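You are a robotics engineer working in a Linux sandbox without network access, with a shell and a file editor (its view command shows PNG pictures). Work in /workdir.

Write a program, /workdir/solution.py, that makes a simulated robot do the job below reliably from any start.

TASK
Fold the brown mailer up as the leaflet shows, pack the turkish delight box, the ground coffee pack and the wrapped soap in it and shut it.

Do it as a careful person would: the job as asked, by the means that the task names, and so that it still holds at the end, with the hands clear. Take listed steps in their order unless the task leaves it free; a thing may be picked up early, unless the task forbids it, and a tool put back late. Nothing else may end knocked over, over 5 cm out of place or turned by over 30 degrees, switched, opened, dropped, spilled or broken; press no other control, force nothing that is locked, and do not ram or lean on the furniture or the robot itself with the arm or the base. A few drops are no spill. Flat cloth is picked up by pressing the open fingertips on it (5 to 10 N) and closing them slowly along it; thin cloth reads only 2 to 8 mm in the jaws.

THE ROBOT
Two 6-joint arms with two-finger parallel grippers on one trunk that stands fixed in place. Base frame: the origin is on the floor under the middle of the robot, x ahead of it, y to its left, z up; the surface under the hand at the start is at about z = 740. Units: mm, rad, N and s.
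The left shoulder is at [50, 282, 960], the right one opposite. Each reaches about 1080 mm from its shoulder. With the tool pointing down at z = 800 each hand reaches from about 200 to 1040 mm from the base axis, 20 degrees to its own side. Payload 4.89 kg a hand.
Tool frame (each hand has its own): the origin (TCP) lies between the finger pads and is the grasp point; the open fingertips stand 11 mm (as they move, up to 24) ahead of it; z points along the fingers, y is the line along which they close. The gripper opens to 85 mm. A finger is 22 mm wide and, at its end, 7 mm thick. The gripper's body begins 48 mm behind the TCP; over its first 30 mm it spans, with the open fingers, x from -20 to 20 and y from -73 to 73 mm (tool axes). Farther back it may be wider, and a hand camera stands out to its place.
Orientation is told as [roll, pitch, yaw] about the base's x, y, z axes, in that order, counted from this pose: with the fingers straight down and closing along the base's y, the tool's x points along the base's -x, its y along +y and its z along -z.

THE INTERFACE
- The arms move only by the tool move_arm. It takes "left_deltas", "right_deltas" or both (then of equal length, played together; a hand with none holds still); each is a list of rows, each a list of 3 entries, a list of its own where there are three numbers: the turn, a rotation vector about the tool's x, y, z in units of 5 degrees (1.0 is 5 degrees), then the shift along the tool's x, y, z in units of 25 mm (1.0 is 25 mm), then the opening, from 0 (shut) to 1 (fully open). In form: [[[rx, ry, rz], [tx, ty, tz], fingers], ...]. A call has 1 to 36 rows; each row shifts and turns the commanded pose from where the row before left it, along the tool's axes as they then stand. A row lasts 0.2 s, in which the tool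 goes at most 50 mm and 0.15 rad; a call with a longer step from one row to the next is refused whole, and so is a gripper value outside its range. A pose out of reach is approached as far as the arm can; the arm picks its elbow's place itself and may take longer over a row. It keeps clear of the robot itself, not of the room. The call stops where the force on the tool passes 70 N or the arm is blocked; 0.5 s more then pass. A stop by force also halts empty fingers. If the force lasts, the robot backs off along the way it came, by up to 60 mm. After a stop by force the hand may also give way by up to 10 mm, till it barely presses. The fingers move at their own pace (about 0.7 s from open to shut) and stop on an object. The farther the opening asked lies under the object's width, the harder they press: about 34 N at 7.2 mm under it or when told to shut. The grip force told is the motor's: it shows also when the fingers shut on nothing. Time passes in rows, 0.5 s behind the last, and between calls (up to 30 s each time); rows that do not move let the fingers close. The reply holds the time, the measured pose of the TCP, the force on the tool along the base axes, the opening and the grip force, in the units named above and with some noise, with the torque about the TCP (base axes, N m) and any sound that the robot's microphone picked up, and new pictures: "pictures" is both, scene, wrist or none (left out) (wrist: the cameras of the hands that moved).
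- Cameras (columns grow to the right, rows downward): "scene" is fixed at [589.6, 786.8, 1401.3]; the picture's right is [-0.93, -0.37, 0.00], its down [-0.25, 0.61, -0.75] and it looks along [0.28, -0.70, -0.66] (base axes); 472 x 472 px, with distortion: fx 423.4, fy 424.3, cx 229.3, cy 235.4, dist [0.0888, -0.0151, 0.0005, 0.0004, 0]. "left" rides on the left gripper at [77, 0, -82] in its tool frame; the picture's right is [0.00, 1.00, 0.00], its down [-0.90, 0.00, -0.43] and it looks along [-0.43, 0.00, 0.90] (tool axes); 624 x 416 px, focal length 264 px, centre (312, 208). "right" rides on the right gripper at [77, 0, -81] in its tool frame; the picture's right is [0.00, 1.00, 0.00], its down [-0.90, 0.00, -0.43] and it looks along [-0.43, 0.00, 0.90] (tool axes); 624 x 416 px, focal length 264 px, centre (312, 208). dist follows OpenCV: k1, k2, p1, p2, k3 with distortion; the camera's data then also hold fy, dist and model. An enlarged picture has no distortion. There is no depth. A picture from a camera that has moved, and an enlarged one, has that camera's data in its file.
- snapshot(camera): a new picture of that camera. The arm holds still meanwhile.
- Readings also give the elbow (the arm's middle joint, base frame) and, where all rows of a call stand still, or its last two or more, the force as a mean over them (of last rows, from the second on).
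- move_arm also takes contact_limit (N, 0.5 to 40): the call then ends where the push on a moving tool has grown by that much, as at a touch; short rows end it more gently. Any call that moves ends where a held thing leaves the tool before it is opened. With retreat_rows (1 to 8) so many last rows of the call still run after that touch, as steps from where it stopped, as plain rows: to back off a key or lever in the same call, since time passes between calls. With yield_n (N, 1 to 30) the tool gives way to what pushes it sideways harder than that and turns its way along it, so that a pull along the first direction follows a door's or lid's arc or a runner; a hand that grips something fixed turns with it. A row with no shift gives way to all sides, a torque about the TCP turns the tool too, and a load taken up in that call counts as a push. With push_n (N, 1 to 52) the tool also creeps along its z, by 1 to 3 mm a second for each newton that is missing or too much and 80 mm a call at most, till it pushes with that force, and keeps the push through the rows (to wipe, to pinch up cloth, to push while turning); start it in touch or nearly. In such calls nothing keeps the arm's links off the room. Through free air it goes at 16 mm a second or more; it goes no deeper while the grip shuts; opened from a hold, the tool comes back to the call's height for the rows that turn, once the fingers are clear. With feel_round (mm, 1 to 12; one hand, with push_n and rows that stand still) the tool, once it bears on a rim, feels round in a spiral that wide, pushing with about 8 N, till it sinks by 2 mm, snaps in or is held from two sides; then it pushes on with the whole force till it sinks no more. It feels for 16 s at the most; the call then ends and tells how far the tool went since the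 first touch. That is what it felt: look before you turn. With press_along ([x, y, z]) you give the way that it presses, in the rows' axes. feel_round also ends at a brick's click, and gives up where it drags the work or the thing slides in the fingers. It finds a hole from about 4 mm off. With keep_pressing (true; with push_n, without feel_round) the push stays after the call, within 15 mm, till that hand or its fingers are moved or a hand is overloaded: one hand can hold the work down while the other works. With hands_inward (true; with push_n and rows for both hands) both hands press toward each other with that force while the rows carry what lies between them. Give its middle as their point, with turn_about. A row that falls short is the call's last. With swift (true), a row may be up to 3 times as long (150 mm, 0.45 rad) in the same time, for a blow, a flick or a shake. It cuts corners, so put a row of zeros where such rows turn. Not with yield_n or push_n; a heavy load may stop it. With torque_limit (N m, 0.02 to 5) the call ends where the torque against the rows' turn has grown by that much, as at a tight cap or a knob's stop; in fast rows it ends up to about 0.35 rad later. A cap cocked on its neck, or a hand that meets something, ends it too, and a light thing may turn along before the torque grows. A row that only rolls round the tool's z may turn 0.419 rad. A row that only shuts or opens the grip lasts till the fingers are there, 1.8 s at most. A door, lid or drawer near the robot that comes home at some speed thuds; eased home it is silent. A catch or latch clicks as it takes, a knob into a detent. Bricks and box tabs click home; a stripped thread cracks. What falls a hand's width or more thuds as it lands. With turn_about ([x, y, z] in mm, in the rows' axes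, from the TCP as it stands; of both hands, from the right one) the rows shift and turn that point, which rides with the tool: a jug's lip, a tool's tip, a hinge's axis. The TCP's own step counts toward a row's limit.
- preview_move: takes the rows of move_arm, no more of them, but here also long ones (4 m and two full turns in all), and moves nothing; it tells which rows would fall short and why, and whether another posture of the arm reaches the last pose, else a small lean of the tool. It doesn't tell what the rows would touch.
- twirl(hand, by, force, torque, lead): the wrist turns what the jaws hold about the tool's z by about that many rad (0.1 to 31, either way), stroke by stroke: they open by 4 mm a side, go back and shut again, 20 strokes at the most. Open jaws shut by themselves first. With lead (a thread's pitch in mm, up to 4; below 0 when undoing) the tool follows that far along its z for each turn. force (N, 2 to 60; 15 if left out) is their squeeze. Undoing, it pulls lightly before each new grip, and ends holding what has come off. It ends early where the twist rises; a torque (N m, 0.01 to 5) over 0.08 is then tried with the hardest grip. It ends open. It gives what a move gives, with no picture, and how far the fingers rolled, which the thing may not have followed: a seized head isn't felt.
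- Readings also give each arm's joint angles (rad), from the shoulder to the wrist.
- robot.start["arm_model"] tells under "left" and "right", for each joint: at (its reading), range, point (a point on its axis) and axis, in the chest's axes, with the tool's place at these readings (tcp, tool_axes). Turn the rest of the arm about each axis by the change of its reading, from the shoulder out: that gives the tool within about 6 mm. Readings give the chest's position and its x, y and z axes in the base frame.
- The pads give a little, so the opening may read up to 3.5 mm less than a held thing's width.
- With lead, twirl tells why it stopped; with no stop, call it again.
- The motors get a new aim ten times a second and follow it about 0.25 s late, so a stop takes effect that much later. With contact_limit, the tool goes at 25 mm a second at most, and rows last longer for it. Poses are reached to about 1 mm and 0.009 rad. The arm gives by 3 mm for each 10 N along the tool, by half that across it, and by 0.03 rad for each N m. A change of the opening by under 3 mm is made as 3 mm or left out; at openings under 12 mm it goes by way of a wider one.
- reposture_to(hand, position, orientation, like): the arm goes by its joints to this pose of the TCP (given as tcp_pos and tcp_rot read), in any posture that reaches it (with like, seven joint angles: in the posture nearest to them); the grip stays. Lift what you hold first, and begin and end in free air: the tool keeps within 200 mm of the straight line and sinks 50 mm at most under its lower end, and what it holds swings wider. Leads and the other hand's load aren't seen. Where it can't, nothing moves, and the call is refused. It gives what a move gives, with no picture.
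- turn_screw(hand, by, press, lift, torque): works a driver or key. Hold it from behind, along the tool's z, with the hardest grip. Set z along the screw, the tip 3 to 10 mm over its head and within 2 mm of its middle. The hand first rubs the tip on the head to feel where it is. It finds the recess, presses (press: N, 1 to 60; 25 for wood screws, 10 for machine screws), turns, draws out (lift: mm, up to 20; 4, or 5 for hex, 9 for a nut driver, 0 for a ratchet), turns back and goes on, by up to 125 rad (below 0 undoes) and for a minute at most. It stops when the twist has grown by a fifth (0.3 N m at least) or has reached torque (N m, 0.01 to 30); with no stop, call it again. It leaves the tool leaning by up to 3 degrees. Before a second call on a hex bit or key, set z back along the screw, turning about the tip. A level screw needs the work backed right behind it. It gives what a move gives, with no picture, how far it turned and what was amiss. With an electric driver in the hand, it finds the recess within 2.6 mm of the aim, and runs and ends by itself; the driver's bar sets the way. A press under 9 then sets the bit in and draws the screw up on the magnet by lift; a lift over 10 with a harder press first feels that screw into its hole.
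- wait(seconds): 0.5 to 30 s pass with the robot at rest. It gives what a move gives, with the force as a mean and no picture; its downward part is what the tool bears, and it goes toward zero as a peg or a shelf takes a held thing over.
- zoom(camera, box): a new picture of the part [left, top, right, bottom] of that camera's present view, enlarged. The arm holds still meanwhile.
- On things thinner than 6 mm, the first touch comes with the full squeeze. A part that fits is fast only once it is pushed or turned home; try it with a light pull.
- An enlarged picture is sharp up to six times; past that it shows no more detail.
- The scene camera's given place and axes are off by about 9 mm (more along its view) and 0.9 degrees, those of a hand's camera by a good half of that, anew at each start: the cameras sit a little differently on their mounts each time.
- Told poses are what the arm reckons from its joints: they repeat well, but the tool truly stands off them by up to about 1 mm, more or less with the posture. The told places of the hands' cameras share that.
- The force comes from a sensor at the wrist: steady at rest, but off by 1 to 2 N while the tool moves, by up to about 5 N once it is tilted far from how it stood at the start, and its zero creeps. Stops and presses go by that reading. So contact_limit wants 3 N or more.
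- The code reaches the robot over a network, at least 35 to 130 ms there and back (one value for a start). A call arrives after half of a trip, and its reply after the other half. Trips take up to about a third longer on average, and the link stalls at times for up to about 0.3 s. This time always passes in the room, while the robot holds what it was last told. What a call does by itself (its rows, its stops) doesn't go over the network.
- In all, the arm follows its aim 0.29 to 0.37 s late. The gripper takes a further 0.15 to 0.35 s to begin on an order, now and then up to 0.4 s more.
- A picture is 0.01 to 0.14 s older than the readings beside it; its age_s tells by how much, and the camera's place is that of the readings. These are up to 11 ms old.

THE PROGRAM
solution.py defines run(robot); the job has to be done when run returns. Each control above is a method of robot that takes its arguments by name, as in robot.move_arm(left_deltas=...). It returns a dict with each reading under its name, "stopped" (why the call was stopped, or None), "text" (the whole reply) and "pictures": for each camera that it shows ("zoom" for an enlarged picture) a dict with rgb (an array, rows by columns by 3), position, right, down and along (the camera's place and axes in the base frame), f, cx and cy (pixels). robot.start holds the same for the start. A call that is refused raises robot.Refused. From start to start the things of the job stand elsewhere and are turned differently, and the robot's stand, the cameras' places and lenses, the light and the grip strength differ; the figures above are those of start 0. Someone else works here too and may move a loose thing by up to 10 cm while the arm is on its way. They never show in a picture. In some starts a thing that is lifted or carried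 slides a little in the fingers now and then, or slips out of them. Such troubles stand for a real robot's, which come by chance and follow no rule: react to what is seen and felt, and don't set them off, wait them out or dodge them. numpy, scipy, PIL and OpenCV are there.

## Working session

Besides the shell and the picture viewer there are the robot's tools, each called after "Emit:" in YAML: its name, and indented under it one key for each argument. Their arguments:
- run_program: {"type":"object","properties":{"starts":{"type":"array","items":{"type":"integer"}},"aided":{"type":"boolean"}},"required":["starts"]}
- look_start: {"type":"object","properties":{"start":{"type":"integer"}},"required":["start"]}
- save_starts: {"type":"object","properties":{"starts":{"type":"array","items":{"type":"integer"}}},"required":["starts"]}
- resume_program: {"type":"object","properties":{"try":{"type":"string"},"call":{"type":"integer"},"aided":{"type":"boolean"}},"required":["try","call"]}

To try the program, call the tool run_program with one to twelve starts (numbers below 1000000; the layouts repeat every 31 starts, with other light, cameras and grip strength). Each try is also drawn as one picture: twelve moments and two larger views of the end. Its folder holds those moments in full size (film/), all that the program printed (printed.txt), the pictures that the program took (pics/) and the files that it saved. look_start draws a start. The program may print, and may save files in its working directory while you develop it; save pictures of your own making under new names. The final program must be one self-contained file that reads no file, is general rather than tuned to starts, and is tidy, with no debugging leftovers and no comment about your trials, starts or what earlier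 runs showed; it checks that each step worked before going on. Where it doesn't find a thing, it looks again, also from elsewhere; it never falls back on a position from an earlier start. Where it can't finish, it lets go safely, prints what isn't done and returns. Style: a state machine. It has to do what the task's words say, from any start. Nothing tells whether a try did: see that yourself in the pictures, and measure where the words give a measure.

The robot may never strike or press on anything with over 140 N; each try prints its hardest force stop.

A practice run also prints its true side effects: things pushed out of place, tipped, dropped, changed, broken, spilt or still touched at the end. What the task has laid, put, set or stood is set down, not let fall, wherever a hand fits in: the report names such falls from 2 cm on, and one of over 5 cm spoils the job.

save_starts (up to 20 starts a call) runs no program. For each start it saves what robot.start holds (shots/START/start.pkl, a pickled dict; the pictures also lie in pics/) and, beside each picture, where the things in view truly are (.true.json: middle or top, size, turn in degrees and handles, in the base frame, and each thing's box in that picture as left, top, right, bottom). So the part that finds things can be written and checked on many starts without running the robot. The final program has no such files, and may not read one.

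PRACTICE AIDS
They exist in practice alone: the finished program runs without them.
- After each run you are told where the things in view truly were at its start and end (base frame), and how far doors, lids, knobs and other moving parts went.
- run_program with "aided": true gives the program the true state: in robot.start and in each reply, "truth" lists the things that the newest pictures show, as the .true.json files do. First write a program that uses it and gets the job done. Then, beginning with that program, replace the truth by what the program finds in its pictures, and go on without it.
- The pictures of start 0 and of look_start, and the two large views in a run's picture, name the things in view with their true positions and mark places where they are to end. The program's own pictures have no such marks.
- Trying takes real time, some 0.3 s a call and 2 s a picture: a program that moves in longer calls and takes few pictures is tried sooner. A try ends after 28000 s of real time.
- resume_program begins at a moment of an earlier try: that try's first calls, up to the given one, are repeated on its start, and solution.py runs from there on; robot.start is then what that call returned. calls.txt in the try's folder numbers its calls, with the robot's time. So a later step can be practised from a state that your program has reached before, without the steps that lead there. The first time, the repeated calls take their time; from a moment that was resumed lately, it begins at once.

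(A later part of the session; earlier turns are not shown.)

```bash
cd /workdir; cat src/d_job.py; cat dev/aid.py dev/mk.sh dev/r17.py
```

```text
# ---------------------------------------------------------------- the job

class Job:

    def go(self, paths, **options):
        return self.arms.go(self.box, paths, **options)

    def here(self, side):
        return self.arms.where(side, self.box)

    def hold_down(self, side, spot, other=()):
        """Pins the card to the table with two open fingertips."""
        way = touching(vec(*spot.tip[:2], 4), vec(0, 0, 1), spot.axes)._replace(width=spot.width)
        self.go({side: [way.shifted(0, 0, 70), way.shifted(0, 0, 12), way._replace(rows=2)], **dict(other)})
        self.arms.press(side, 32)

    def pinch(self, side, way, opening=50):
        """Takes a wall between the pads; the mailer lines up with them."""
        self.go({side: [way.opened(opening).backed(75), way.opened(opening), way.opened(8, 4), way.opened(0), way.opened(0, 2)]})

    @staticmethod
    def wall_push(end, angle, radius, y, axes):
        """The fingertips on the outer face of the front (end -1) or back (end 1) wall."""
        along, normal = vec(end * cos(angle), 0, sin(angle)), vec(end * sin(angle), 0, -cos(angle))
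        return touching(vec(end * 61.5, y, 1.5) + radius * along + 1.5 * normal, normal, axes)

    def drag_blank(self, goal):
        for _ in range(6):
            self.locate()
            shift = vec(goal.x - self.box.x, goal.y - self.box.y, 0)
            if abs(shift[0]) < 7 and abs(shift[1]) < 15:
                return
            down = Way(self.box.point(45, 0, -4), tool(), 85)
            self.arms.go(ROOM, {LEFT: [ROOM.local_way(way) for way in (down.shifted(0, 0, 35), down.shifted(0, 0, 10), down._replace(rows=2))]})
            end = ROOM.local_way(down).shifted(*(1.2 * shift))
            self.arms.go(ROOM, {LEFT: [end, end.shifted(0, 0, 12), end.shifted(0, 0, 22), end.shifted(0, 0, 40)]}, step=10)
        raise Trouble("the mailer does not follow the fingers")

    FLAT_GRIP = Way(vec(-95, -15, 1.5), ry(-90) @ tool(90, 0, -35), 0)

    def grip_blank(self):
        self.pinch(RIGHT, self.FLAT_GRIP, 40)

    def raise_back_wall(self):
        def swing(angle):
            return self.FLAT_GRIP.turned(ry(angle), vec(61.5, 0, 1.5))
        pin = touching(vec(108, 55, 3), vec(0, 0, 1), tool(-90, 18, 10))
        self.go({LEFT: [pin.shifted(0, 0, 80), pin.shifted(0, 0, 8), pin.shifted(0, 0, -3.5)._replace(rows=3)]})
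        self.go({RIGHT: [swing(angle) for angle in [*range(7, 85, 7), *range(77, 34, -7)]]})
        self.go({LEFT: [pin.shifted(0, 0, 25), pin.shifted(0, 170, 60)]})
        self.go({RIGHT: [swing(angle) for angle in range(28, -1, -7)]})

    def flatten(self, side, end, y, axes):
        """Presses a wall over as far as it goes, so that it springs back to upright."""
        start = self.wall_push(end, 140, 56, y, axes)
        low = self.wall_push(end, 160, 54, y, axes)
        for height in (11, 7, 3):
            low = low._replace(tip=vec(*low.tip[:2], height))
            self.go({side: [low._replace(rows=4), low._replace(rows=10)]})
            if self.box.local(self.arms.measured(side).tip)[2] < 22:
                break
        self.go({side: [start._replace(rows=3)]})

    def crease_back_wall(self):
        def arc(angle, radius=120, y=118):
            axes = tool(0, ramp(angle, (30, 90), (-15, 8)), ramp(y, (10, 118), (8, ramp(angle, (90, 135), (60, 30)))))
            return self.wall_push(1, angle, radius, y, axes)
        inward = [arc(135, 120, 60), arc(138, 105, 10), arc(140, 56, 10)]
        self.go({LEFT: [arc(17).shifted(-30, 50, 50), arc(17).shifted(-10, 45, 0), arc(17)]})
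        self.go({LEFT: [arc(angle) for angle in range(27, 136, 9)]})
        self.go({LEFT: inward})
        self.flatten(LEFT, 1, 10, inward[-1].axes)
        self.go({LEFT: inward[1::-1] + [arc(angle) for angle in range(135, 89, -15)] + [arc(90).shifted(0, 90, 0)]})

    def fold_front_wall(self):
        def swing(angle):
            return self.FLAT_GRIP.turned(ry(angle), vec(-61.5, 0, 1.5))

        def arc(angle):
            return self.wall_push(-1, angle, ramp(angle, (90, 140), (48, 56)), -25, tool(90, ramp(angle, (60, 140), (-60, -16)), -22))
        self.hold_down(LEFT, Way(vec(8, 196, 0), tool(-90, 0, 20), 70))
        self.go({RIGHT: [swing(angle) for angle in [*range(8, 105, 8), *range(96, 55, -8)]]})
        self.go({RIGHT: [swing(56).opened(30, 2), swing(56).opened(30).backed(55), arc(25).backed(30), arc(35)]})
        self.go({RIGHT: [arc(angle) for angle in range(50, 141, 10)]})
        self.flatten(RIGHT, -1, -25, arc(140).axes)
        self.go({RIGHT: [arc(angle) for angle in range(125, 79, -15)] + [arc(80).shifted(-10, 0, 60)]})
        self.arms.unpress(LEFT)

    @staticmethod
    def wall_grip(side):
        return Way(vec(-61.5, 42 * side, 27), tool(-90 * side, 0, 28 * side), 0)

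    def take_front_wall(self, side):
        self.pinch(side, self.wall_grip(side))

    def let_go(self, side):
        way = self.here(side).opened(36, 2)
        self.go({side: [way, way.opened(36).backed(60), way.shifted(0, 110 * side, 110)]})

    def fold_ear(self, side, end):
        def arc(angle):
            along = vec(-end * sin(angle), side * cos(angle), 0)
            normal = vec(end * cos(angle), side * sin(angle), 0)
            if end > 0:
                height, axes = 20, tool(0, ramp(angle, (20, 70), (0, -14)), 53 * side)
            else:
                height, axes = 28, tool(0, ramp(angle, (90, 160), (-15, -4)), side * ramp(angle, (90, 160), (25, 10)))
            way = touching(vec(end * 61.5, 95 * side, 0) + 41 * along + 1.5 * normal, normal, axes)
            return way._replace(tip=vec(*way.tip[:2], height))
        start = arc(0).shifted(58 * end, -6 * side, 0)
        self.go({side: [start.backed(85), start]})
        self.go({side: [arc(angle) for angle in range(0, 166, 15)] + [arc(165)._replace(rows=2)]})
        self.go({side: [arc(150).backed(5), arc(140).backed(40), arc(135).backed(150)]})

    def fold_ears(self, side):
        self.locate()
        self.take_front_wall(-side)
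        self.locate()
        self.fold_ear(side, -1)
        self.fold_ear(side, 1)

    def roll_side(self, side):
        def face(outer, inner):
            """The point that is pushed on the inner wall, by the directions of the outer and the inner wall."""
            top = min(outer + 90, inner)
            y, z = (vec(98.2, 1.5) + 63.2 * vec(cos(outer), sin(outer)) + 6.6 * vec(cos(top), sin(top))
                    + 46 * vec(cos(inner), sin(inner)) + 1.5 * vec(sin(inner), -cos(inner)))
            return vec(0, y * side, z)

        def curl(outer, inner, lean, width, pad):
            axes = tool(0, -15, lean * side)
            return Way(face(outer, inner) + side * axes[:, 1] * (width / 2 + pad), axes, width)

        def clamp(inner):
            lean = ramp(inner, (195, 270), (30, 0))
            return curl(90, inner, lean, (100 - abs(face(90, inner)[1])) / cos(lean), 0)
        grip = self.wall_grip(-side)
        tilted = [grip.turned(rx(angle * side), vec(0, -99 * side, 0)) for angle in (7, 14)]
        under = Way(vec(0, 205 * side, 36), tool(0, -15, 50 * side), 0)
        self.go({-side: tilted, side: [under.shifted(0, 60 * side, 60), under.shifted(0, 45 * side, 4)]})
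        self.go({side: [under]})
        self.go({-side: [tilted[0], grip], side: [curl(26, 26, 50, 0, 7)]})
        self.go({side: [curl(40, 40, 48, 0, 7), curl(60, 60, 45, 0, 7), curl(78, 80, 42, 0, 7), curl(90, 105, 40, 20, 7),
                        curl(90, 130, 36, 50, 7), curl(90, 155, 32, 64, 4), curl(90, 172, 30, 62, 0)]}, step=20)
        for a in ((185, 200, 215), (230, 240), (250,), (260,), (270,)):
            self.go({side: [clamp(inner)._replace(rows=2) for inner in a]})
        self.go({side: [clamp(270).opened(0, 2), clamp(270).opened(0, 2)]})
        self.go({side: [clamp(270).opened(30, 2), clamp(270).opened(30).backed(70)]})


# ================================================================ DEVELOPMENT AID
import sys
np.set_printoptions(precision=1, suppress=True, linewidth=200)
_log = open('log.txt', 'w')
def log(*a): print(*a, file=_log, flush=True)
SHORT = lambda k: {'lid': 'LID'}.get(k, ''.join(w[0] for w in k.split()).upper())
class Spy:
    """wraps the robot: counts calls, keeps the truth"""
    def __init__(s, r, base=0):
        s.r = r; s.start = r.start; s.Refused = r.Refused; s.n = base; s.truth = {}; s.fresh = {}; s.note(r.start)
    def note(s, rep):
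        if rep.get('truth'):
            s.fresh = {t['name'].replace('brown mailer ', ''): t for t in rep['truth']}; s.truth.update(s.fresh)
    def __getattr__(s, k):
        def f(**kw):
            rep = getattr(s.r, k)(**kw); s.n += 1; s.note(rep)
            odd = [l for l in rep['text'].split('\n') if l and not l.startswith(('t:', 'left_', 'right_', 'chest', 'truth')) and 'joints allow' not in l]
            if odd and k not in ('snapshot', 'zoom'): log('      TEXT', ' | '.join(odd)[:330])
            return rep
        return f
    def frame(s):
        T = s.fresh if 'brown mailer' in s.fresh else s.truth; t = T['brown mailer']; th = t['yaw'] + 90
        if 'left outer wall' in T and 'right outer wall' in T:
            d = vec(*T['left outer wall']['pivot']) - vec(*T['right outer wall']['pivot']); th = np.degrees(np.arctan2(-d[0], d[1]))
        return Frame(t['centre'][0], t['centre'][1], th)
    def peek(s):
        s.snapshot(camera='scene'); f = s.frame()
        return f"({f.x:.0f},{f.y:.0f},{f.yaw:.1f}) t{s.truth['brown mailer']['tilt']} " + ' '.join(f"{SHORT(k)}={t['now']:.0f}" for k, t in sorted(s.fresh.items()) if abs(t.get('now', 0)) > 2.5)
def watch(job, spy, peek=True):
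    A = job.arms; go = A.go; job.peeking = peek
    def go2(frame, paths, *a, **k):
        try: return go(frame, paths, *a, **k)
        finally:
            fr = sys._getframe(1)
            while fr.f_code.co_name in ('go', 'go2'): fr = fr.f_back
            R = rz(-job.box.yaw)
            log(f"#{spy.n} t{A.reply['t']:.0f} {fr.f_code.co_name}", *[f"{HAND[h][0]}:{job.box.local(A.measured(h).tip)} e{R @ (A.measured(h).tip - A.aim[h].tip)} F{R @ A.force(h)} w{A.width(h)}" for h in paths])
            if job.peeking: log('      ', spy.peek())
    A.go = go2
def aided(robot, base=0, peek=True):
    spy = Spy(robot, base); j = Job.__new__(Job); j.arms = Arms(spy)
    def locate(*a, **k):
        log('  locate', spy.peek()); j.box = spy.frame(); return j.box
    j.locate = locate; locate(); watch(j, spy, peek)
    return j, spy
#!/bin/bash
# usage: mk.sh run_file  -> solution.py for an aided try
cd /workdir; cat src/a_geom.py src/b_arms.py $(ls src/c_*.py 2>/dev/null) src/d_job.py dev/aid.py $1 > solution.py; python3 -m py_compile solution.py && echo built
def run(robot):
    j, spy = aided(robot, peek=False)
    edge, y = {773: (575, 238), 784: (675, 315)}[int(j.box.x)]
    j.drag_blank(Frame(edge + 60, y, 0))
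    j.go({LEFT: [Way(vec(0, 120, 150), tool(-45), 0)], RIGHT: [Way(vec(-170, -130, 150), tool(45, -30, -15), 40)]})
    j.grip_blank(); j.locate()
    j.box = Frame(edge + 62, y, 0); j.go({RIGHT: [j.FLAT_GRIP]}, step=10); j.locate()
    j.raise_back_wall(); j.locate(); j.peeking = True; j.crease_back_wall(); j.locate(); j.fold_front_wall()
    j.fold_ears(LEFT); j.let_go(RIGHT); j.fold_ears(RIGHT); j.locate(); j.roll_side(RIGHT)
    if spy.truth['right inner wall']['now'] + spy.truth['right wall top']['now'] < 170: return
    j.let_go(LEFT); j.locate(); j.take_front_wall(RIGHT); j.locate(); j.roll_side(LEFT); j.let_go(RIGHT)
```

```bash
cd /workdir; cat dev/rep.py
```

```text
"""Local stand-in for the simulated robot (my own approximate model), for designing moves."""
import numpy as np, mujoco, cv2, pickle
from scipy.spatial.transform import Rotation as Rot
from scipy.spatial import ConvexHull
R0=np.diag([-1.,1.,-1.]); H=('left','right'); rad=np.radians; deg=np.degrees
def V(*a): return np.array(a,float)
def rect(x0,x1,y0,y1): return [(x0,y0),(x1,y0),(x1,y1),(x0,y1)]
def panels():
    P={}
    base=[rect(-61.5,61.5,-89.35,89.35)]
    for s in (1,-1):
        base+=[rect(-61.5,61.5,93.85*s,98.2*s),rect(-61.5,-45,89.35*s,93.85*s),rect(-21,21,89.35*s,93.85*s),rect(45,61.5,89.35*s,93.85*s)]
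    P['base']=(None,(0,0),None,0,base)
    P['FW']=('base',(-61.5,0),(0,1,0),190,[rect(-124.3,-61.5,-95,95)])
    P['BW']=('base',(61.5,0),(0,-1,0),190,[rect(61.5,124.6,-95,95)])
    P['LID']=('BW',(124.6,0),(0,-1,0),175,[rect(124.6,243.5,-87.3,87.3)])
    P['TF']=('LID',(243.5,0),(0,-1,0),168,[[(243.5,-84),(288,-80),(297,-76),(300,-68),(300,68),(297,76),(288,80),(243.5,84)]])
    ear=[(3,0),(3,53),(6,56),(42,56),(55,36),(61,0)]
    wing=[(126,87.3),(126,95),(128,103),(135,114),(150,127),(176,143),(216,143),(238,87.3)]
    for s,n in((1,'L'),(-1,'R')):
        ax=(s,0,0)
        P[n+'FE']=('FW',(0,95*s),ax,58,[[(-61.5-h,s*(95+d)) for h,d in ear]])
        P[n+'BE']=('BW',(0,95*s),ax,58,[[(61.5+h,s*(95+d)) for h,d in ear]])
        P[n+'OW']=('base',(0,98.2*s),ax,126,[rect(-63,63,98.2*s,161.4*s)])
        P[n+'WT']=(n+'OW',(0,161.4*s),ax,116,[rect(-58,58,161.4*s,168*s)])
        P[n+'IW']=(n+'WT',(0,168*s),ax,116,[rect(-58,58,168*s,229.3*s),rect(-43,-23,229.3*s,232*s),rect(23,43,229.3*s,232*s)])
        P[n+'LW']=('LID',(0,87.3*s),ax,112,[[(x,y*s) for x,y in wing]])
    return P
PAN=panels()
def ahead(w): return 11+np.sqrt(57.5**2-(37-(85-w)/2)**2)-44
def f(v): return ' '.join('%.6g'%x for x in np.ravel(v))
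def arm_points(h,p,R):
    "shoulder, elbow, wrist points of the UR arm, and the share of its reach in use"
    s=1 if h=='left' else -1; B=V(60,420*s,960); W=p-242*R[:,2]; d=(W-B)[:2]; r=np.linalg.norm(d)
    a=np.arctan2(d[1],d[0])+s*np.arcsin(min(1,134/r)); u=V(np.cos(a),np.sin(a),0); n=V(-u[1],u[0],0)
    a5=np.cross(R[:,2],n); sing=np.linalg.norm(a5); a5/=sing
    P5=W-100*a5; P4=P5+s*127*n; q=V((P4-B)@u,P4[2]-B[2]); D=np.linalg.norm(q)
    c=np.clip((425**2+D*D-391**2)/(2*425*D),-1,1); e=np.arctan2(q[1],q[0])+np.arccos(c)
    E=B+425*(u*np.cos(e)+V(0,0,1)*np.sin(e))-7*s*n
    x6=a5; roll=np.arctan2(np.cross(-x6,R[:,0])@R[:,2],-x6@R[:,0])
    return dict(B=B,E=E,P4=P4,P5=P5,W=W,reach=D/815,roll=deg(roll),sing=sing,n=n*s,a5=a5)
def arm_caps(h,p,R):
    A=arm_points(h,p,R); z=R[:,2]
    return A,[(A['B']-138*A['n'],A['E']-131*A['n'],56),(A['E'],A['E']-131*A['n'],58),(A['E'],A['P4'],42),(A['P4']-20*0*A['n'],A['P5'],42),(A['P5']-22*A['a5'],A['W'],42),(A['W']-22*z,A['W']+90*z,41)]
def segdist(a,b,c,d):
    t=np.linspace(0,1,25)[:,None]; P=a+(b-a)*t; u=d-c; s=np.clip((P-c)@u/(u@u),0,1)[:,None]
    return np.linalg.norm(P-(c+u*s),axis=1).min()
def build(edge,tray,goods,mu_f,dt):
    assets=[]; 
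    def prism(name,pts3): assets.append(f'<mesh name="{name}" vertex="{f(np.array(pts3)/1000)}"/>'); return name
    def body(n):
        par,hp,ax,L,polys=PAN[n]; o=V(*hp); po=V(*PAN[par][1]) if par else o
        x=f'<body name="{n}" pos="{f(np.r_[o-po,0]/1000)}">'
        x+='<freejoint name="box"/>' if par is None else f'<joint name="{n}" axis="{f(ax)}" armature="{2e-7*L}" damping="{2.5e-5*L}" frictionloss="{0.06e-3*L}" solreffriction="0.002 1" solimpfriction="0.995 0.999 0.001"/>'
        for i,pl in enumerate(polys):
            q=np.array(pl,float)-o
            if len(q)==4: x+=f'<geom class="card" name="{n}_{i}" type="box" pos="{f(np.r_[q.mean(0),0]/1000)}" size="{f(np.r_[np.ptp(q,axis=0)/2,1.5]/1000)}"/>'
            else: x+=f'<geom class="card" name="{n}_{i}" type="mesh" mesh="{prism(n+str(i),[(a,b,z) for a,b in q for z in(-1.5,1.5)])}"/>'
        return x+''.join(body(k) for k in PAN if PAN[k][0]==n)+'</body>'
    hands=eq=act=mocap=''
    for k,h in enumerate(H):
        ct=f'contype="{2<<k}" conaffinity="{1|(4>>k)}"'
        x=f'<body name="{h}" gravcomp="1"><inertial pos="0 0 0" mass="2" diaginertia="0.02 0.02 0.02"/>'
        for i,a in enumerate(np.eye(3)): x+=f'<joint name="{h}{i}" type="slide" axis="{f(a)}" stiffness="{3300 if i==2 else 6000}" damping="200"/>'
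        x+=f'<joint name="{h}r" type="ball" stiffness="33" damping="1.6"/>'
        G=lambda nm,rest:f'<geom class="hand" {ct} name="{h}.{nm}" {rest}/>'
        x+=G('palm','type="box" pos="0 0 -0.076" size="0.030 0.0375 0.012"')+G('body','type="cylinder" pos="0 0 -0.113" size="0.0385 0.035"')
        x+=G('cam','type="box" pos="0.086 0 -0.093" size="0.014 0.014 0.016"')+G('stalk','type="box" pos="0.058 0 -0.106" size="0.024 0.009 0.005"')+G('pack','type="box" pos="-0.045 0 -0.1025" size="0.011 0.02 0.0225"')
        for s,n in((1,'a'),(-1,'b')):
            for l,hx,ht,hl in(('link',19.5,5,33),('coup',11,5,27),('drv',17,7,21)): x+=G(l+n,f'type="box" size="{f(V(hx,ht,hl)/1000)}" pos="0 0 -0.06"')
            x+=f'<body name="{h}{n}" gravcomp="1"><inertial pos="0 0 0" mass="0.15" diaginertia="1e-5 1e-5 1e-5"/><joint name="{h}{n}y" type="slide" axis="0 {s} 0" damping="40" range="0 0.0427" solreflimit="0.003 1"/><joint name="{h}{n}z" type="slide" axis="0 0 1"/>'
            pad=[(a,s*b,z) for b in(0,7) for a,z in((-11,-37.5),(11,-37.5),(-11,-3),(11,-3),(-8,0),(8,0))]
            x+=G('pad'+n,f'type="box" pos="0 {s*0.0035} -0.01875" size="0.011 0.0035 0.01875"')
            x+=G('carrier'+n,f'type="mesh" mesh="{prism(h+n+"c",[(a,s*b,z) for a in(-7.5,7.5) for b,z in((7,-6),(11,-7),(13.5,-32),(7,-32))])}"')
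            x+=G('foll'+n,f'type="mesh" mesh="{prism(h+n+"f",[(a,s*b,z) for a in(-13.5,13.5) for b,z in((7,-31),(14,-31),(31,-47),(27,-57),(2,-49),(2,-38))])}"')+'</body>'
            q=np.linspace(0,42.7,30); c=np.polyfit(q/1000,ahead(2*q)/1000,4)[::-1]
            eq+=f'<joint joint1="{h}{n}z" joint2="{h}{n}y" polycoef="{f(c)}" solref="0.003 1" solimp="0.99 0.999 0.001"/>'
        eq+=f'<joint joint1="{h}ay" joint2="{h}by" solref="0.003 1" solimp="0.99 0.999 0.001"/>'
        act+=f'<position name="{h}" joint="{h}ay" kp="18900" forcerange="-68 68"/>'
        hands+=x+'</body>'
        for i,(L,r) in enumerate(((425,56),(131,58),(391,42),(127,42),(122,42),(112,41))):
            mocap+=f'<body name="{h}arm{i}" mocap="true"><geom name="{h}.arm{i}" type="capsule" size="{r/1000} {L/2000}" contype="8" conaffinity="16" rgba="0.6 0.7 0.8 1"/></body>'
    things=''
    for n,(c,yaw,size,col) in goods.items():
        things+=f'<body name="{n}" pos="{f(V(*c)/1000)}" euler="0 0 {yaw}"><freejoint name="{n}"/><geom name="{n}" type="box" size="{f(V(*size)/2000)}" mass="0.08" friction="0.6" rgba="{f(col)} 1"/></body>'
    tr=f'<body pos="{f(V(*tray,740)/1000)}"><geom name="tray" type="box" pos="0 0 0.002" size="0.125 0.13 0.002" rgba="0.9 0.9 0.8 1"/>'
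    for i,(a,b) in enumerate(((1,0),(-1,0),(0,1),(0,-1))): tr+=f'<geom name="trayrim{i}" type="box" pos="{0.122*a} {0.127*b} 0.007" size="{0.003 if a else 0.125} {0.003 if b else 0.13} 0.007" rgba="0.9 0.9 0.8 1"/>'
    box=body('base')
    return f'''<mujoco><option timestep="{dt}" integrator="implicitfast" cone="elliptic" impratio="5" noslip_iterations="0"><flag midphase="disable"/></option>
<default><geom solref="0.003 1" solimp="0.98 0.998 0.001" friction="0.45"/><default class="card"><geom density="170" conaffinity="17" contype="17" rgba="0.8 0.62 0.38 1"/></default><default class="hand"><geom friction="{mu_f} 0.005" condim="4" mass="0" rgba="0.3 0.3 0.32 1"/></default></default>
<asset>{"".join(assets)}</asset><worldbody><geom name="table" type="box" pos="{edge/1000+0.35} 0.1 0.72" size="0.35 0.65 0.02" rgba="0.75 0.8 0.7 1"/>{tr}</body>{box}{hands}{mocap}{things}</worldbody>
<equality>{eq}</equality><actuator>{act}</actuator></mujoco>'''
GOODS={'delight':((710,-120,755),-90,(85,52,22),(0.95,0.6,0.7)),'coffee':((775,-215,754),-90,(70,45,20),(0.35,0.2,0.15)),'soap':((835,-115,754),-90,(60,42,20),(0.5,0.8,0.5))}
class Refused(Exception): pass
class Robot:
    Refused=Refused
    def __init__(s,c=(773,206),th=9,edge=575,tray=(770,-165),goods=GOODS,mu_f=0.6,dt=0.001,angles=None,spring=0.44,seed=0,bias=0.0):
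        s.m=m=mujoco.MjModel.from_xml_string(build(edge,tray,goods,mu_f,dt)); s.d=d=mujoco.MjData(m); s.edge=edge; s.spring=spring; s.goods=list(goods)
        s.names=[n for n in PAN if n!='base']; s.jid=np.array([m.joint(n).id for n in s.names]); s.qa=m.jnt_qposadr[s.jid]
        s.ty=np.array([0.81e-3*PAN[n][3] for n in s.names]); s.spring=spring*np.array([1.13 if n[1:] in('FE','BE') else 0.92 if n in('FW','BW') else 1 for n in s.names]); s.rest=np.zeros(len(s.names)); s.mx=np.zeros(len(s.names))
        s.box=m.joint('box').qposadr[0]; d.qpos[s.box:s.box+7]=[c[0]/1000,c[1]/1000,0.7415,np.cos(rad(th)/2),0,0,np.sin(rad(th)/2)]
        for n,(a,mx) in (angles or {}).items(): i=s.names.index(n); d.qpos[s.qa[i]]=rad(a); s.rest[i]=a; s.mx[i]=mx
        s.cmd={'left':(V(649,240,975),R0.copy()),'right':(V(623,-182,995),R0.copy())}; s.g={h:85. for h in H}; s.gc=dict(s.g)
        rng=np.random.default_rng(seed); s.bias={h:rng.normal(0,1,3)*bias for h in H}
        s.ha={h:m.joint(h+'0').qposadr[0] for h in H}; s.fa={h:m.joint(h+'ay').qposadr[0] for h in H}
        s.lk={h:[[m.geom(f'{h}.{l}{n}').id for l in('link','coup','drv')] for n in 'ab'] for h in H}
        for h in H:
            for g in np.ravel(s.lk[h]): m.geom_sameframe[g]=0
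            s.aim(h,*s.cmd[h]); a=s.ha[h]; d.qpos[a:a+7]=m.qpos_spring[a:a+7]
            for n in 'ab': a=m.joint(h+n+'y').qposadr[0]; d.qpos[a:a+2]=(0.0425,0.011)
        s.lastw={h:-1 for h in H}; s.n=int(round(0.01/dt)); s.frames=[]; s.film=None; s.notes={}; s.press={h:0. for h in H}; s.calls=0
        s.arms(); s.run(0.1); s.start=s.reply()
    def aim(s,h,p,R):
        a=s.ha[h]; s.m.qpos_spring[a:a+3]=(p+s.bias[h])/1000; q=np.zeros(4); mujoco.mju_mat2Quat(q,np.ascontiguousarray(R).ravel()); s.m.qpos_spring[a+3:a+7]=q
    def pose(s,h):
        a=s.ha[h]; R=np.zeros(9); mujoco.mju_quat2Mat(R,s.d.qpos[a+3:a+7].copy()); return s.d.qpos[a:a+3]*1000-s.bias[h],R.reshape(3,3)
    def width(s,h): return s.d.qpos[s.fa[h]]*2000
    def force(s,h):
        F=np.zeros(3); c6=np.zeros(6); m,d=s.m,s.d; root=m.body(h).id
        for i in range(d.ncon):
            c=d.contact[i]; a,b=m.body_rootid[m.geom_bodyid[c.geom]]==root
            if a!=b: mujoco.mj_contactForce(m,d,i,c6); F+=(1 if b else -1)*c.frame.reshape(3,3).T@c6[:3]
        return F
    def links(s,h):
        w=s.width(h)
        if abs(w-s.lastw[h])<0.2: return
        s.lastw[h]=w; w=np.clip(w,0,85.4); t=ahead(w); A=V(13.2,-77.5); B=V(w/2+7.5,t-44.5); C=V(w/2+25.5,t-51); D=V(30.6,-83.5)
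        v=C-D; L=np.linalg.norm(v); e=np.arctan2(v[1],v[0])-np.arccos(np.clip((31.7**2+L*L-47.6**2)/(2*31.7*L),-1,1)); E=D+31.7*V(np.cos(e),np.sin(e))
        for sg,ids in zip((1,-1),s.lk[h]):
            for g,(a,b) in zip(ids,((A,B),(E,C),(D,E))):
                mid=(a+b)/2000; u=b-a; an=-np.arctan2(sg*u[0],u[1]); s.m.geom_pos[g]=(0,sg*mid[0],mid[1]); s.m.geom_quat[g]=(np.cos(an/2),np.sin(an/2),0,0)
    def note(s,k,v):
        if v>s.notes.get(k,-1e9): s.notes[k]=v
    def arms(s):
        C={}
        for h in H:
            p,R=s.pose(h); A,caps=arm_caps(h,p,R); C[h]=caps[2:]+[(p-140*R[:,2],p-60*R[:,2],40)]
            if A['reach']>0.985: s.note(h+' REACH',A['reach'])
            if abs(A['roll'])>168: s.note(h+' ROLL',abs(A['roll']))
            if A['sing']<0.3: s.note(h+' SINGULAR',1-A['sing'])
            for i,(a,b,r) in enumerate(caps):
                k=s.m.body(f'{h}arm{i}').mocapid[0]; s.d.mocap_pos[k]=(a+b)/2000; q=np.zeros(4); mujoco.mju_quatZ2Vec(q,b-a); s.d.mocap_quat[k]=q
                for e in(a,b):
                    if e[0]+r>s.edge and e[2]-r<770: s.note(h+' ARM LOW',770-e[2]+r)
        gap=min(segdist(a,b,c,d)-r-q for a,b,r in C['left'] for c,d,q in C['right'])
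        if gap<20: s.note('ARMS NEAR',-gap)
    def tick(s):
        m,d=s.m,s.d; a=deg(d.qpos[s.qa]); s.mx=np.maximum(s.mx,np.abs(a)); S=np.maximum(9,np.minimum(np.minimum(s.spring*s.mx+4,s.spring*155)*1.075,s.mx))
        up=np.where(s.rest>=0,S,np.minimum(S,33)); dn=np.where(s.rest<=0,S,np.minimum(S,33))
        s.rest=np.clip(s.rest,a-up,a+dn); m.qpos_spring[s.qa]=rad(s.rest); m.jnt_stiffness[s.jid]=s.ty/rad(S)
        for i,h in enumerate(H):
            s.gc[h]+=np.clip(s.g[h]-s.gc[h],-1.25,1.25); d.ctrl[i]=(s.gc[h] if s.gc[h]>0.01 else -8)/2000; s.links(h)
        mujoco.mj_step(m,d,s.n)
    def survey(s):
        m,d=s.m,s.d; c6=np.zeros(6); acc={}
        for i in range(d.ncon):
            n=sorted(m.geom(g).name.split('_')[0] for g in d.contact[i].geom)
            if '.' in n[0]+n[1]:
                mujoco.mj_contactForce(m,d,i,c6); n=[x.replace('left.','l.').replace('right.','r.') for x in n]; k='/'.join(sorted(n,key=lambda x:'.' not in x)); acc[k]=acc.get(k,0)+c6[0]
        for k,v in acc.items():
            if v>0.15: s.note(k,v)
    def run(s,T,target=None,stop=None):
        n=max(1,int(round(T/0.01))); a=dict(s.cmd)
        rv={h:Rot.from_matrix(a[h][1].T@target[h][1]).as_rotvec() for h in target or {}}
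        for i in range(1,n+1):
            for h in rv:
                s.cmd[h]=(a[h][0]+(target[h][0]-a[h][0])*i/n,a[h][1]@Rot.from_rotvec(rv[h]*i/n).as_matrix()); s.aim(h,s.cmd[h][0]-(0,0,s.press[h]),s.cmd[h][1])
            if rv and i%4==0: s.arms()
            s.tick()
            if i%5==0:
                s.survey()
                if stop and stop(): return True
            if s.film and s.d.time>=s.film[1]: s.film[1]=s.d.time+s.film[0]; s.shot()
    def move_arm(s,left_deltas=None,right_deltas=None,pictures=None,contact_limit=None,push_n=None,keep_pressing=False,press_along=None):
        rows={h:r for h,r in zip(H,(left_deltas,right_deltas)) if r is not None}; n=len(next(iter(rows.values()))); why=None; s.calls+=1
        for h,r in rows.items():
            if len(r)!=n or not 1<=n<=36 or any(np.linalg.norm(x[0])*rad(5)>(0.419 if abs(x[0][0])+abs(x[0][1])<1e-6 else 0.15) or np.linalg.norm(x[1])>2 or not 0<=x[2]<=1 for x in r): raise Refused('rows')
            if not push_n and s.press[h]: s.cmd[h]=(s.cmd[h][0]-(0,0,s.press[h]),s.cmd[h][1]); s.press[h]=0
        F0={h:s.force(h) for h in rows}
        for i in range(n):
            T=0.2; tg={}
            for h,r in rows.items():
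                p,R=s.cmd[h]; tg[h]=(p+R@(V(*r[i][1])*25),R@Rot.from_rotvec(V(*r[i][0])*rad(5)).as_matrix())
                if abs(r[i][2]*85-s.g[h])>1 and np.linalg.norm(r[i][0])+np.linalg.norm(r[i][1])<1e-6: T=max(T,abs(r[i][2]*85-s.width(h))/125)
                s.g[h]=r[i][2]*85
                if contact_limit: T=max(T,np.linalg.norm(r[i][1]))
                if push_n: s.press[h]+=np.clip((push_n-s.force(h)[2])*0.2,-3,3)
            lim=contact_limit or 70
            if s.run(T,tg,lambda:any(np.linalg.norm(s.force(h)-(F0[h] if contact_limit else 0))>lim for h in rows)):
                why='contact' if contact_limit else 'force'
                if not contact_limit: s.note('FORCE STOP',70)
                for h in rows: s.cmd[h]=s.pose(h); s.aim(h,*s.cmd[h])
                break
        s.run(0.3); return s.reply(why)
    def wait(s,seconds): s.run(min(seconds,0.5)); return s.reply()
    def boxpose(s):
        q=s.d.qpos[s.box:s.box+7]; return q[:3]*1000,Rot.from_quat(np.r_[q[4:],q[3]]).as_matrix()
    def angles(s): return dict(zip(s.names,deg(s.d.qpos[s.qa])))
    def state(s):
        p,R=s.boxpose()
        return f'({p[0]:.1f},{p[1]:.1f},{p[2]-741.5:.1f}) th{deg(np.arctan2(R[1,0],R[0,0])):.1f} tilt{deg(np.arccos(min(1,R[2,2]))):.0f} '+' '.join(f'{k}={v:.0f}' for k,v in s.angles().items() if abs(v)>2)
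    def report(s):
        t=' '.join(f'{k}:{v:.2f}' if 'REACH' in k else f'{k}:{v:.0f}' for k,v in s.notes.items()); s.notes={}; return t
    def reply(s,why=None):
        r=dict(t=s.d.time,stopped=why,text='',pictures={})
        for i,h in enumerate(H):
            p,R=s.pose(h); r.update({h+'_tcp_pos':p,h+'_tcp_rot':Rot.from_matrix(R@R0).as_euler('xyz'),h+'_wrist_force':s.force(h),h+'_wrist_torque':np.zeros(3),h+'_grip_width':round(s.width(h),1),h+'_finger_force':max(0,-s.d.actuator_force[i]/2)})
        return r
    def save(s,fn): pickle.dump(dict(q=s.d.qpos.copy(),v=s.d.qvel.copy(),t=s.d.time,**{k:getattr(s,k) for k in('rest','mx','cmd','g','gc','press')}),open(fn,'wb'))
    def load(s,fn):
        D=pickle.load(open(fn,'rb')); s.d.qpos[:]=D.pop('q'); s.d.qvel[:]=D.pop('v'); s.d.time=D.pop('t'); s.__dict__.update(D)
        for h in H: s.aim(h,s.cmd[h][0]-(0,0,s.press[h]),s.cmd[h][1])
        s.arms(); s.run(0.05); s.start=s.reply(); s.notes={}
    def faces(s):
        if not hasattr(s,'_F'):
            m=s.m; s._F=[]
                t=m.geom_type[g]; z=m.geom_size[g]
                if t==6: v=np.array([(a,b,c) for a in(-1,1) for b in(-1,1) for c in(-1,1)])*z
                elif t==7: i=m.geom_dataid[g]; v=m.mesh_vert[m.mesh_vertadr[i]:][:m.mesh_vertnum[i]].astype(float)
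                else:
                    an=np.arange(10)*np.pi/5; rings=[(1,z[1]),(1,-z[1])]+([(.6,z[1]+.8*z[0]),(.6,-z[1]-.8*z[0])] if t==3 else [])
                    v=np.array([(k*z[0]*np.cos(a),k*z[0]*np.sin(a),hh) for a in an for k,hh in rings])
                hull=ConvexHull(v*1000); fs={}
                for e,sx in zip(hull.equations,hull.simplices): fs.setdefault(tuple(np.round(e[:3],2)+0),[e,set()])[1].update(sx)
                s._F.append((v*1000,[(e,list(ix)) for e,ix in fs.values()]))
        return s._F
    def render(s,az,el,centre,half,size=(420,360),skip=()):
        W,Hh=size; a,e=rad(az),rad(el); back=V(np.cos(a)*np.cos(e),np.sin(a)*np.cos(e),np.sin(e)); right=V(-np.sin(a),np.cos(a),0); A=np.array([right,np.cross(right,back),-back]); k=W/2/half
        img=np.full((Hh,W,3),255,np.uint8); Z=np.full((Hh,W),1e9); ID=np.zeros((Hh,W),int); fid=0
        for g,(v,fs) in enumerate(s.faces()):
            if any(x in s.m.geom(g).name for x in skip): continue
            R=A@s.d.geom_xmat[g].reshape(3,3); q=(v@R.T+A@(s.d.geom_xpos[g]*1000-centre))*k+(W/2,Hh/2,0)
            for eq,ix in fs:
                n=R@eq[:3]
                if n[2]>-0.02: continue
                pts=q[ix]; x0,y0=np.maximum(0,np.floor(pts[:,:2].min(0))).astype(int); x1,y1=np.minimum((W,Hh),np.ceil(pts[:,:2].max(0))+1).astype(int)
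                if x0>=x1 or y0>=y1: continue
                mk=np.zeros((y1-y0,x1-x0),np.uint8); cv2.fillConvexPoly(mk,cv2.convexHull(np.round((pts[:,:2]-(x0,y0))*16).astype(np.int32)),1,shift=4)
                z=np.clip(pts[0,2]-(n[0]*(np.arange(x0,x1)-pts[0,0])[None]+n[1]*(np.arange(y0,y1)-pts[0,1])[:,None])/n[2],pts[:,2].min(),pts[:,2].max())
                mk=(mk>0)&(z<Z[y0:y1,x0:x1]); Z[y0:y1,x0:x1][mk]=z[mk]; fid+=1; ID[y0:y1,x0:x1][mk]=fid
                img[y0:y1,x0:x1][mk]=s.m.geom_rgba[g,2::-1]*255*(0.62+0.38*max(0,n@V(-.4,-.6,-.69)))
        ed=(ID!=np.roll(ID,1,0))|(ID!=np.roll(ID,1,1)); img[ed]=img[ed]*0.6
        return img
    view=dict(views=((200,30),),half=260,off=(30,0,70),skip=())
    def shot(s,tag=''):
        mujoco.mj_kinematics(s.m,s.d); p,R=s.boxpose(); v=s.view
        for az,el in v['views']:
            im=s.render(az,el,V(p[0],p[1],740)+v['off'],v['half'],skip=v['skip']); cv2.putText(im,f'{s.d.time:.1f} {tag}',(3,14),0,0.5,(200,0,200),1); s.frames.append(im)
    def montage(s,fn,cols=4):
        F=s.frames+[np.zeros_like(s.frames[0])]*(-len(s.frames)%cols); cv2.imwrite(fn,np.vstack([np.hstack(F[i:i+cols]) for i in range(0,len(F),cols)])); s.frames=[]
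```

```bash
cd /workdir; cat dev/harness.py dev/s.py; tail -70 runs/017_start2/log.txt | cut -c1-260
```

```text
"""Runs stages of the program in the replica, with the truth (plus noise) in place of vision."""
import sys,time,pickle,os,glob; sys.path.insert(0,'/workdir/dev')
import rep, numpy as np
np.set_printoptions(precision=1,suppress=True,linewidth=200)
def load(parts=('a_geom','b_arms','d_job')):
    G={}; 
    for p in parts: exec(compile(open(f'/workdir/src/{p}.py').read(),p,'exec'),G)
    return G
LAY={'nom':dict(c=(639,235),th=0,edge=575,tray=(770,-165)),'far':dict(c=(737,312),th=0,edge=675,tray=(870,-65),goods={k:((c[0]+100,c[1]+100,c[2]),y,s,col) for k,(c,y,s,col) in rep.GOODS.items()})}
class Eyes:
    def __init__(s,G,r,noise=0,seed=0): s.G=G; s.r=r; s.noise=noise; s.rng=np.random.default_rng(seed)
    def frame(s):
        p,R=s.r.boxpose(); e=s.rng.normal(0,1,3)*s.noise
        return s.G['Frame'](p[0]+e[0],p[1]+e[1],np.degrees(np.arctan2(R[1,0],R[0,0]))+0.5*e[2])
def make(lay='nom',load_from=None,noise=0,seed=0,verbose=True,**kw):
    G=load(); r=rep.Robot(**{**LAY[lay],**kw},seed=seed)
    if load_from: r.load(f'/tmp/st_{lay}_{load_from}.pkl')
    j=G['Job'].__new__(G['Job']); j.arms=A=G['Arms'](r); e=Eyes(G,r,noise,seed); j.edge=r.edge
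    for sd,h in G['HAND'].items(): A.aim[sd]=A.measured(sd,r.g[h])
    j.box=e.frame()
    def locate(*a,**k): j.box=e.frame(); return j.box
    j.locate=locate
    go=A.go
    def go2(*a,**k):
        try: return go(*a,**k)
        finally:
            if verbose: print(f'{r.d.time:5.1f} L{sys._getframe(2).f_lineno} {r.state()} | {r.report()}')
    A.go=go2
    return G,r,j
"""usage: s.py layout from|- stage,stage,... [key=value ...]"""
from harness import *
lay,frm,stages=sys.argv[1:4]; o=dict(film=2.0,views=((215,25),),half=330,off=(40,0,70),cols=6,noise=0,seed=0,skip=('arm0','arm1','arm2'),kw={},t0=0,save=1)
for a in sys.argv[4:]: k,v=a.split('=',1); o[k]=eval(v)
G,r,j=make(lay,None if frm=='-' else frm,noise=o['noise'],seed=o['seed'],**o['kw']); r.view={k:o[k] for k in('views','half','off','skip')}
r.film=[o['film'],r.d.time+o['t0']] if o['film'] else None
try:
    for st in stages.split(','):
        print('==',st); n,*args=st.split(':'); getattr(j,n)(*[G[a] for a in args])
        if o['save']: r.save(f'/tmp/st_{lay}_{st}.pkl')
finally:
    r.shot('end'); r.montage('/workdir/m.png',o['cols'])
       (744,316,1.2) t0 BW=82 FW=90 LBE=84 LFE=87 RFE=-36
#79 t128 fold_ear r:[-38.8 -63.4  29.2] e[-0.3 -0.6  1.2] F[1.2 0.7 1. ] w0.0
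       (743,315,0.6) t0 BW=82 FW=90 LBE=84 LFE=87 RBE=-36 RFE=164
#81 t130 fold_ear r:[ -42.1 -114.5  171.9] e[-0.8 -0.9  0.6] F[-0.2  0.1  1.5] w0.0
       (744,315,1.0) t0 BW=82 FW=90 LBE=84 LFE=87 RFE=87
#83 t132 fold_ear r:[ 131.3 -131.3   21. ] e[-0.7 -1.3  1. ] F[ 1.1 -0.1  2.4] w0.0
       (743,315,0.9) t0 BW=82 FW=90 LBE=84 LFE=87 RBE=-36
#85 t136 fold_ear r:[ 37.1 -58.4  21.1] e[-1.6 -0.5  1.1] F[0.1 0.1 2.1] w0.0
       (744,316,1.2) t0 BW=81 FW=90 LBE=84 LFE=87 RBE=157 RFE=87
#87 t138 fold_ear r:[ -16.6 -185.5  107.6] e[-1.1 -0.1 -0. ] F[1.  1.  2.4] w0.0
       (743,315,0.9) t0 BW=80 FW=90 LBE=84 LFE=87 RFE=87
  locate (743,315,0.9) t0 BW=81 FW=90 LBE=84 LFE=87 RFE=87
#90 t140 roll_side l:[-61.7  50.4  40.6] e[-0.2  0.2  0.6] F[-0.8 -0.6  2.1] w2.7 r:[  -0.9 -250.6   40.5] e[-0.9 -0.6  0.5] F[0.9 0.3 3.1] w0.0
       (743,318,0.6) t14 BW=81 FW=90 LBE=83 LFE=86 LOW=13 RFE=87
#92 t141 roll_side r:[  -1.  -206.    37.1] e[-1.  -1.   1.1] F[ 0.3 -0.7  2.9] w0.0
       (743,318,0.6) t14 BW=81 FW=90 LBE=83 LFE=86 LOW=13 RBE=82 RFE=87
#94 t142 roll_side l:[-61.7  41.9  27.3] e[-0.2 -0.1  0.3] F[-0.3  0.7  3.1] w2.7 r:[  -0.6 -208.2   46. ] e[-0.6 -0.8  0.4] F[ 1.1 -0.3  2.1] w0.0
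       (743,315,0.9) t0 BW=81 FW=90 LBE=83 LFE=86 RBE=82 RFE=87 RIW=7 ROW=22 RWT=8
#96 t145 roll_side r:[ -0.9 -73.9  59.3] e[-0.9 -0.8  1.3] F[ 0.5 -0.6  3.5] w64.0
       (743,315,0.9) t0 BW=82 FW=90 LBE=83 LFE=86 RBE=93 RFE=90 RIW=12 ROW=90 RWT=70
      TEXT stopped in row 6 (right hand): the held thing left the tool; the commanded pose is now the measured one
#99 t149 roll_side r:[ -0.  -77.1  30.3] e[-0.  -0.5  0.3] F[-0.2  0.6  3.4] w52.3
       (743,315,0.9) t0 BW=83 FW=90 LBE=83 LFE=86 RBE=92 RFE=90 RIW=41 ROW=89 RWT=84
#100 t149 roll_side r:[ -0.  -77.1  30.3] e[-0.  -0.5  0.3] F[-0.2  0.6  3.4] w52.3
       (743,315,0.9) t0 BW=83 FW=90 LBE=83 LFE=86 RBE=92 RFE=90 RIW=41 ROW=89 RWT=84
#102 t151 roll_side r:[  0.4 -84.6  23.9] e[ 0.4 -0.9  1.7] F[ 1.3 -1.3  3.4] w30.8
       (743,317,1.2) t0 BW=84 FW=90 LBE=83 LFE=86 RBE=90 RFE=90 RIW=65 ROW=89 RWT=88
#104 t153 roll_side r:[  0.3 -88.   21.3] e[ 0.3 -0.8  1.1] F[ 0.6 -1.4  3.2] w24.6
       (743,316,0.9) t0 BW=84 FW=90 LBE=83 LFE=86 RBE=90 RFE=90 RIW=71 ROW=89 RWT=90
#106 t155 roll_side r:[ -0.1 -90.5  20.8] e[-0.1  0.6  1.8] F[1.  1.9 4.2] w21.4
       (742,315,0.9) t0 BW=84 FW=90 LBE=83 LFE=86 RBE=89 RFE=90 RIW=77 ROW=89 RWT=88
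#108 t157 roll_side r:[ -0.1 -92.8  22.3] e[-0.1  2.3  3.6] F[-1.3  4.3  6.1] w17.2
       (743,315,0.9) t0 BW=84 FW=90 LBE=83 LFE=86 RBE=90 RFE=90 RIW=98 ROW=90 RWT=74
#110 t163 roll_side r:[  0.4 -95.   22.8] e[0.4 0.1 4.1] F[-0.3 -0.8  7.2] w9.4
       (743,316,1.2) t0 BW=84 FW=90 LBE=83 LFE=86 RBE=90 RFE=90 RIW=110 ROW=90 RWT=71
#112 t166 roll_side r:[-17.9 -95.3  86.2] e[ 0.3 -0.2 -0.1] F[-0.5  0.4  0.1] w29.6
       (743,315,0.9) t0 FW=90 LBE=83 LFE=86 RBE=90 RFE=90 RIW=107 ROW=90 RWT=72
#114 t169 let_go l:[-62.4 152.7 137.6] e[-0.6  1.   0.5] F[-0.2 -0.1  1. ] w35.9
       (743,315,1.0) t0 BW=84 FW=90 LFE=86 RBE=90 RFE=90 RIW=107 ROW=90 RWT=72
  locate (743,315,1.0) t0 BW=84 FW=90 LFE=86 RBE=90 RFE=90 RIW=107 ROW=90 RWT=72
#117 t175 pinch r:[-61.4 -43.   27.4] e[ 0.1 -1.   0.4] F[-0.  -0.1  1.7] w2.7
       (743,315,1.0) t0 BW=84 FW=90 LFE=86 RBE=90 RFE=90 RIW=106 ROW=90 RWT=73
  locate (743,315,1.0) t0 BW=84 FW=90 LFE=86 RBE=90 RFE=90 RIW=106 ROW=90 RWT=73
#120 t178 roll_side r:[-61.4 -50.6  40. ] e[ 0.1 -0.4  0. ] F[0.3 0.7 2.7] w2.7 l:[ -0.4 251.   41.2] e[-0.4  1.   1.2] F[0.6 0.1 2.2] w0.0
       (743,313,1.2) t14 BW=84 FW=90 LFE=86 RBE=90 RFE=90 RIW=106 ROW=90 RWT=73
#122 t180 roll_side l:[ -0.6 207.2  37.5] e[-0.6  2.2  1.5] F[0.5 4.4 2.7] w0.0
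       (743,311,1.2) t14 BW=84 FW=90 LFE=86 RBE=90 RFE=90 RIW=106 ROW=90 RWT=73
#124 t181 roll_side r:[-60.7 -42.4  27.7] e[ 0.8 -0.4  0.7] F[-0.  -0.5  5.3] w2.7 l:[ -0.2 208.4  46.1] e[-0.2  0.9  0.5] F[0.4 0.2 0.6] w0.0
       (743,316,0.9) t1 FW=90 LBE=83 LFE=86 LIW=7 LOW=22 LWT=8 RBE=90 RFE=90 RIW=106 ROW=90 RWT=73
#126 t185 roll_side l:[-0.3 73.9 59.4] e[-0.3  0.7  1.4] F[-0.5  1.6  3. ] w62.0
       (744,315,0.9) t0 FW=90 LBE=90 LFE=90 LIW=11 LOW=90 LWT=71 RFE=90 RIW=106 ROW=90 RWT=74
      TEXT stopped in row 6 (left hand): the held thing left the tool; the commanded pose is now the measured one
#129 t188 roll_side l:[ 0.3 76.8 30.6] e[0.3 0.3 0.6] F[-1.   1.1  3.8] w51.1
       (744,315,0.9) t0 FW=90 LBE=90 LFE=90 LIW=28 LOW=90 LWT=95 RBE=90 RFE=90 RIW=106 ROW=90 RWT=74
#130 t188 roll_side l:[ 0.3 76.8 30.6] e[0.3 0.3 0.6] F[-1.   1.1  3.8] w51.1
       (744,315,0.9) t0 FW=90 LBE=90 LFE=90 LIW=28 LOW=90 LWT=95 RBE=90 RFE=90 RIW=106 ROW=90 RWT=74
#132 t190 roll_side l:[ 0.4 84.2 23.9] e[0.4 0.5 1.8] F[-0.3  1.6  4.8] w32.0
       (744,315,0.9) t0 FW=90 LBE=90 LFE=90 LIW=51 LOW=90 LWT=98 RBE=90 RFE=90 RIW=106 ROW=90 RWT=74
#134 t192 roll_side l:[ 0.6 87.7 22. ] e[0.6 0.5 1.9] F[-0.5  0.9  5.8] w25.0
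       (744,315,0.9) t0 FW=90 LBE=90 LFE=90 LIW=61 LOW=90 LWT=98 RBE=90 RFE=90 RIW=106 ROW=90 RWT=74
#136 t194 roll_side l:[ 0.1 89.7 22.8] e[ 0.1 -1.4  3.8] F[-1.3 -1.7  8.3] w23.8
       (743,316,0.9) t0 FW=90 LBE=89 LFE=90 LIW=64 LOW=89 LWT=97 RBE=90 RFE=90 RIW=105 ROW=90 RWT=74
#138 t195 roll_side l:[ 0.  91.1 23.1] e[ 0.  -4.   4.4] F[ 0.8 -7.8  8.1] w23.0
       (743,317,0.9) t0 FW=90 LBE=89 LFE=90 LIW=65 LOW=89 LWT=97 RBE=90 RFE=90 RIW=105 ROW=90 RWT=74
#140 t197 roll_side l:[ 0.  91.5 23.5] e[ 0.  -3.6  4.8] F[-0.6 -6.2 11.6] w22.6
       (743,317,0.9) t0 FW=90 LBE=89 LFE=90 LIW=66 LOW=89 LWT=96 RBE=90 RFE=90 RIW=105 ROW=90 RWT=74
#142 t199 roll_side l:[-17.8  95.4  85.1] e[ 0.3  0.3 -1.2] F[-0.1  0.6  0.8] w29.6
       (744,316,0.9) t0 FW=90 LBE=84 LFE=87 LIW=43 LOW=56 LWT=60 RFE=90 RIW=105 ROW=90 RWT=74
#144 t202 let_go r:[ -61.4 -152.6  136.8] e[-0.6  0.  -0.5] F[0.  0.1 2.4] w35.9
       (744,316,1.0) t0 FW=90 LBE=84 LFE=87 LIW=43 LOW=55 LWT=60 RFE=90 RWT=74
```

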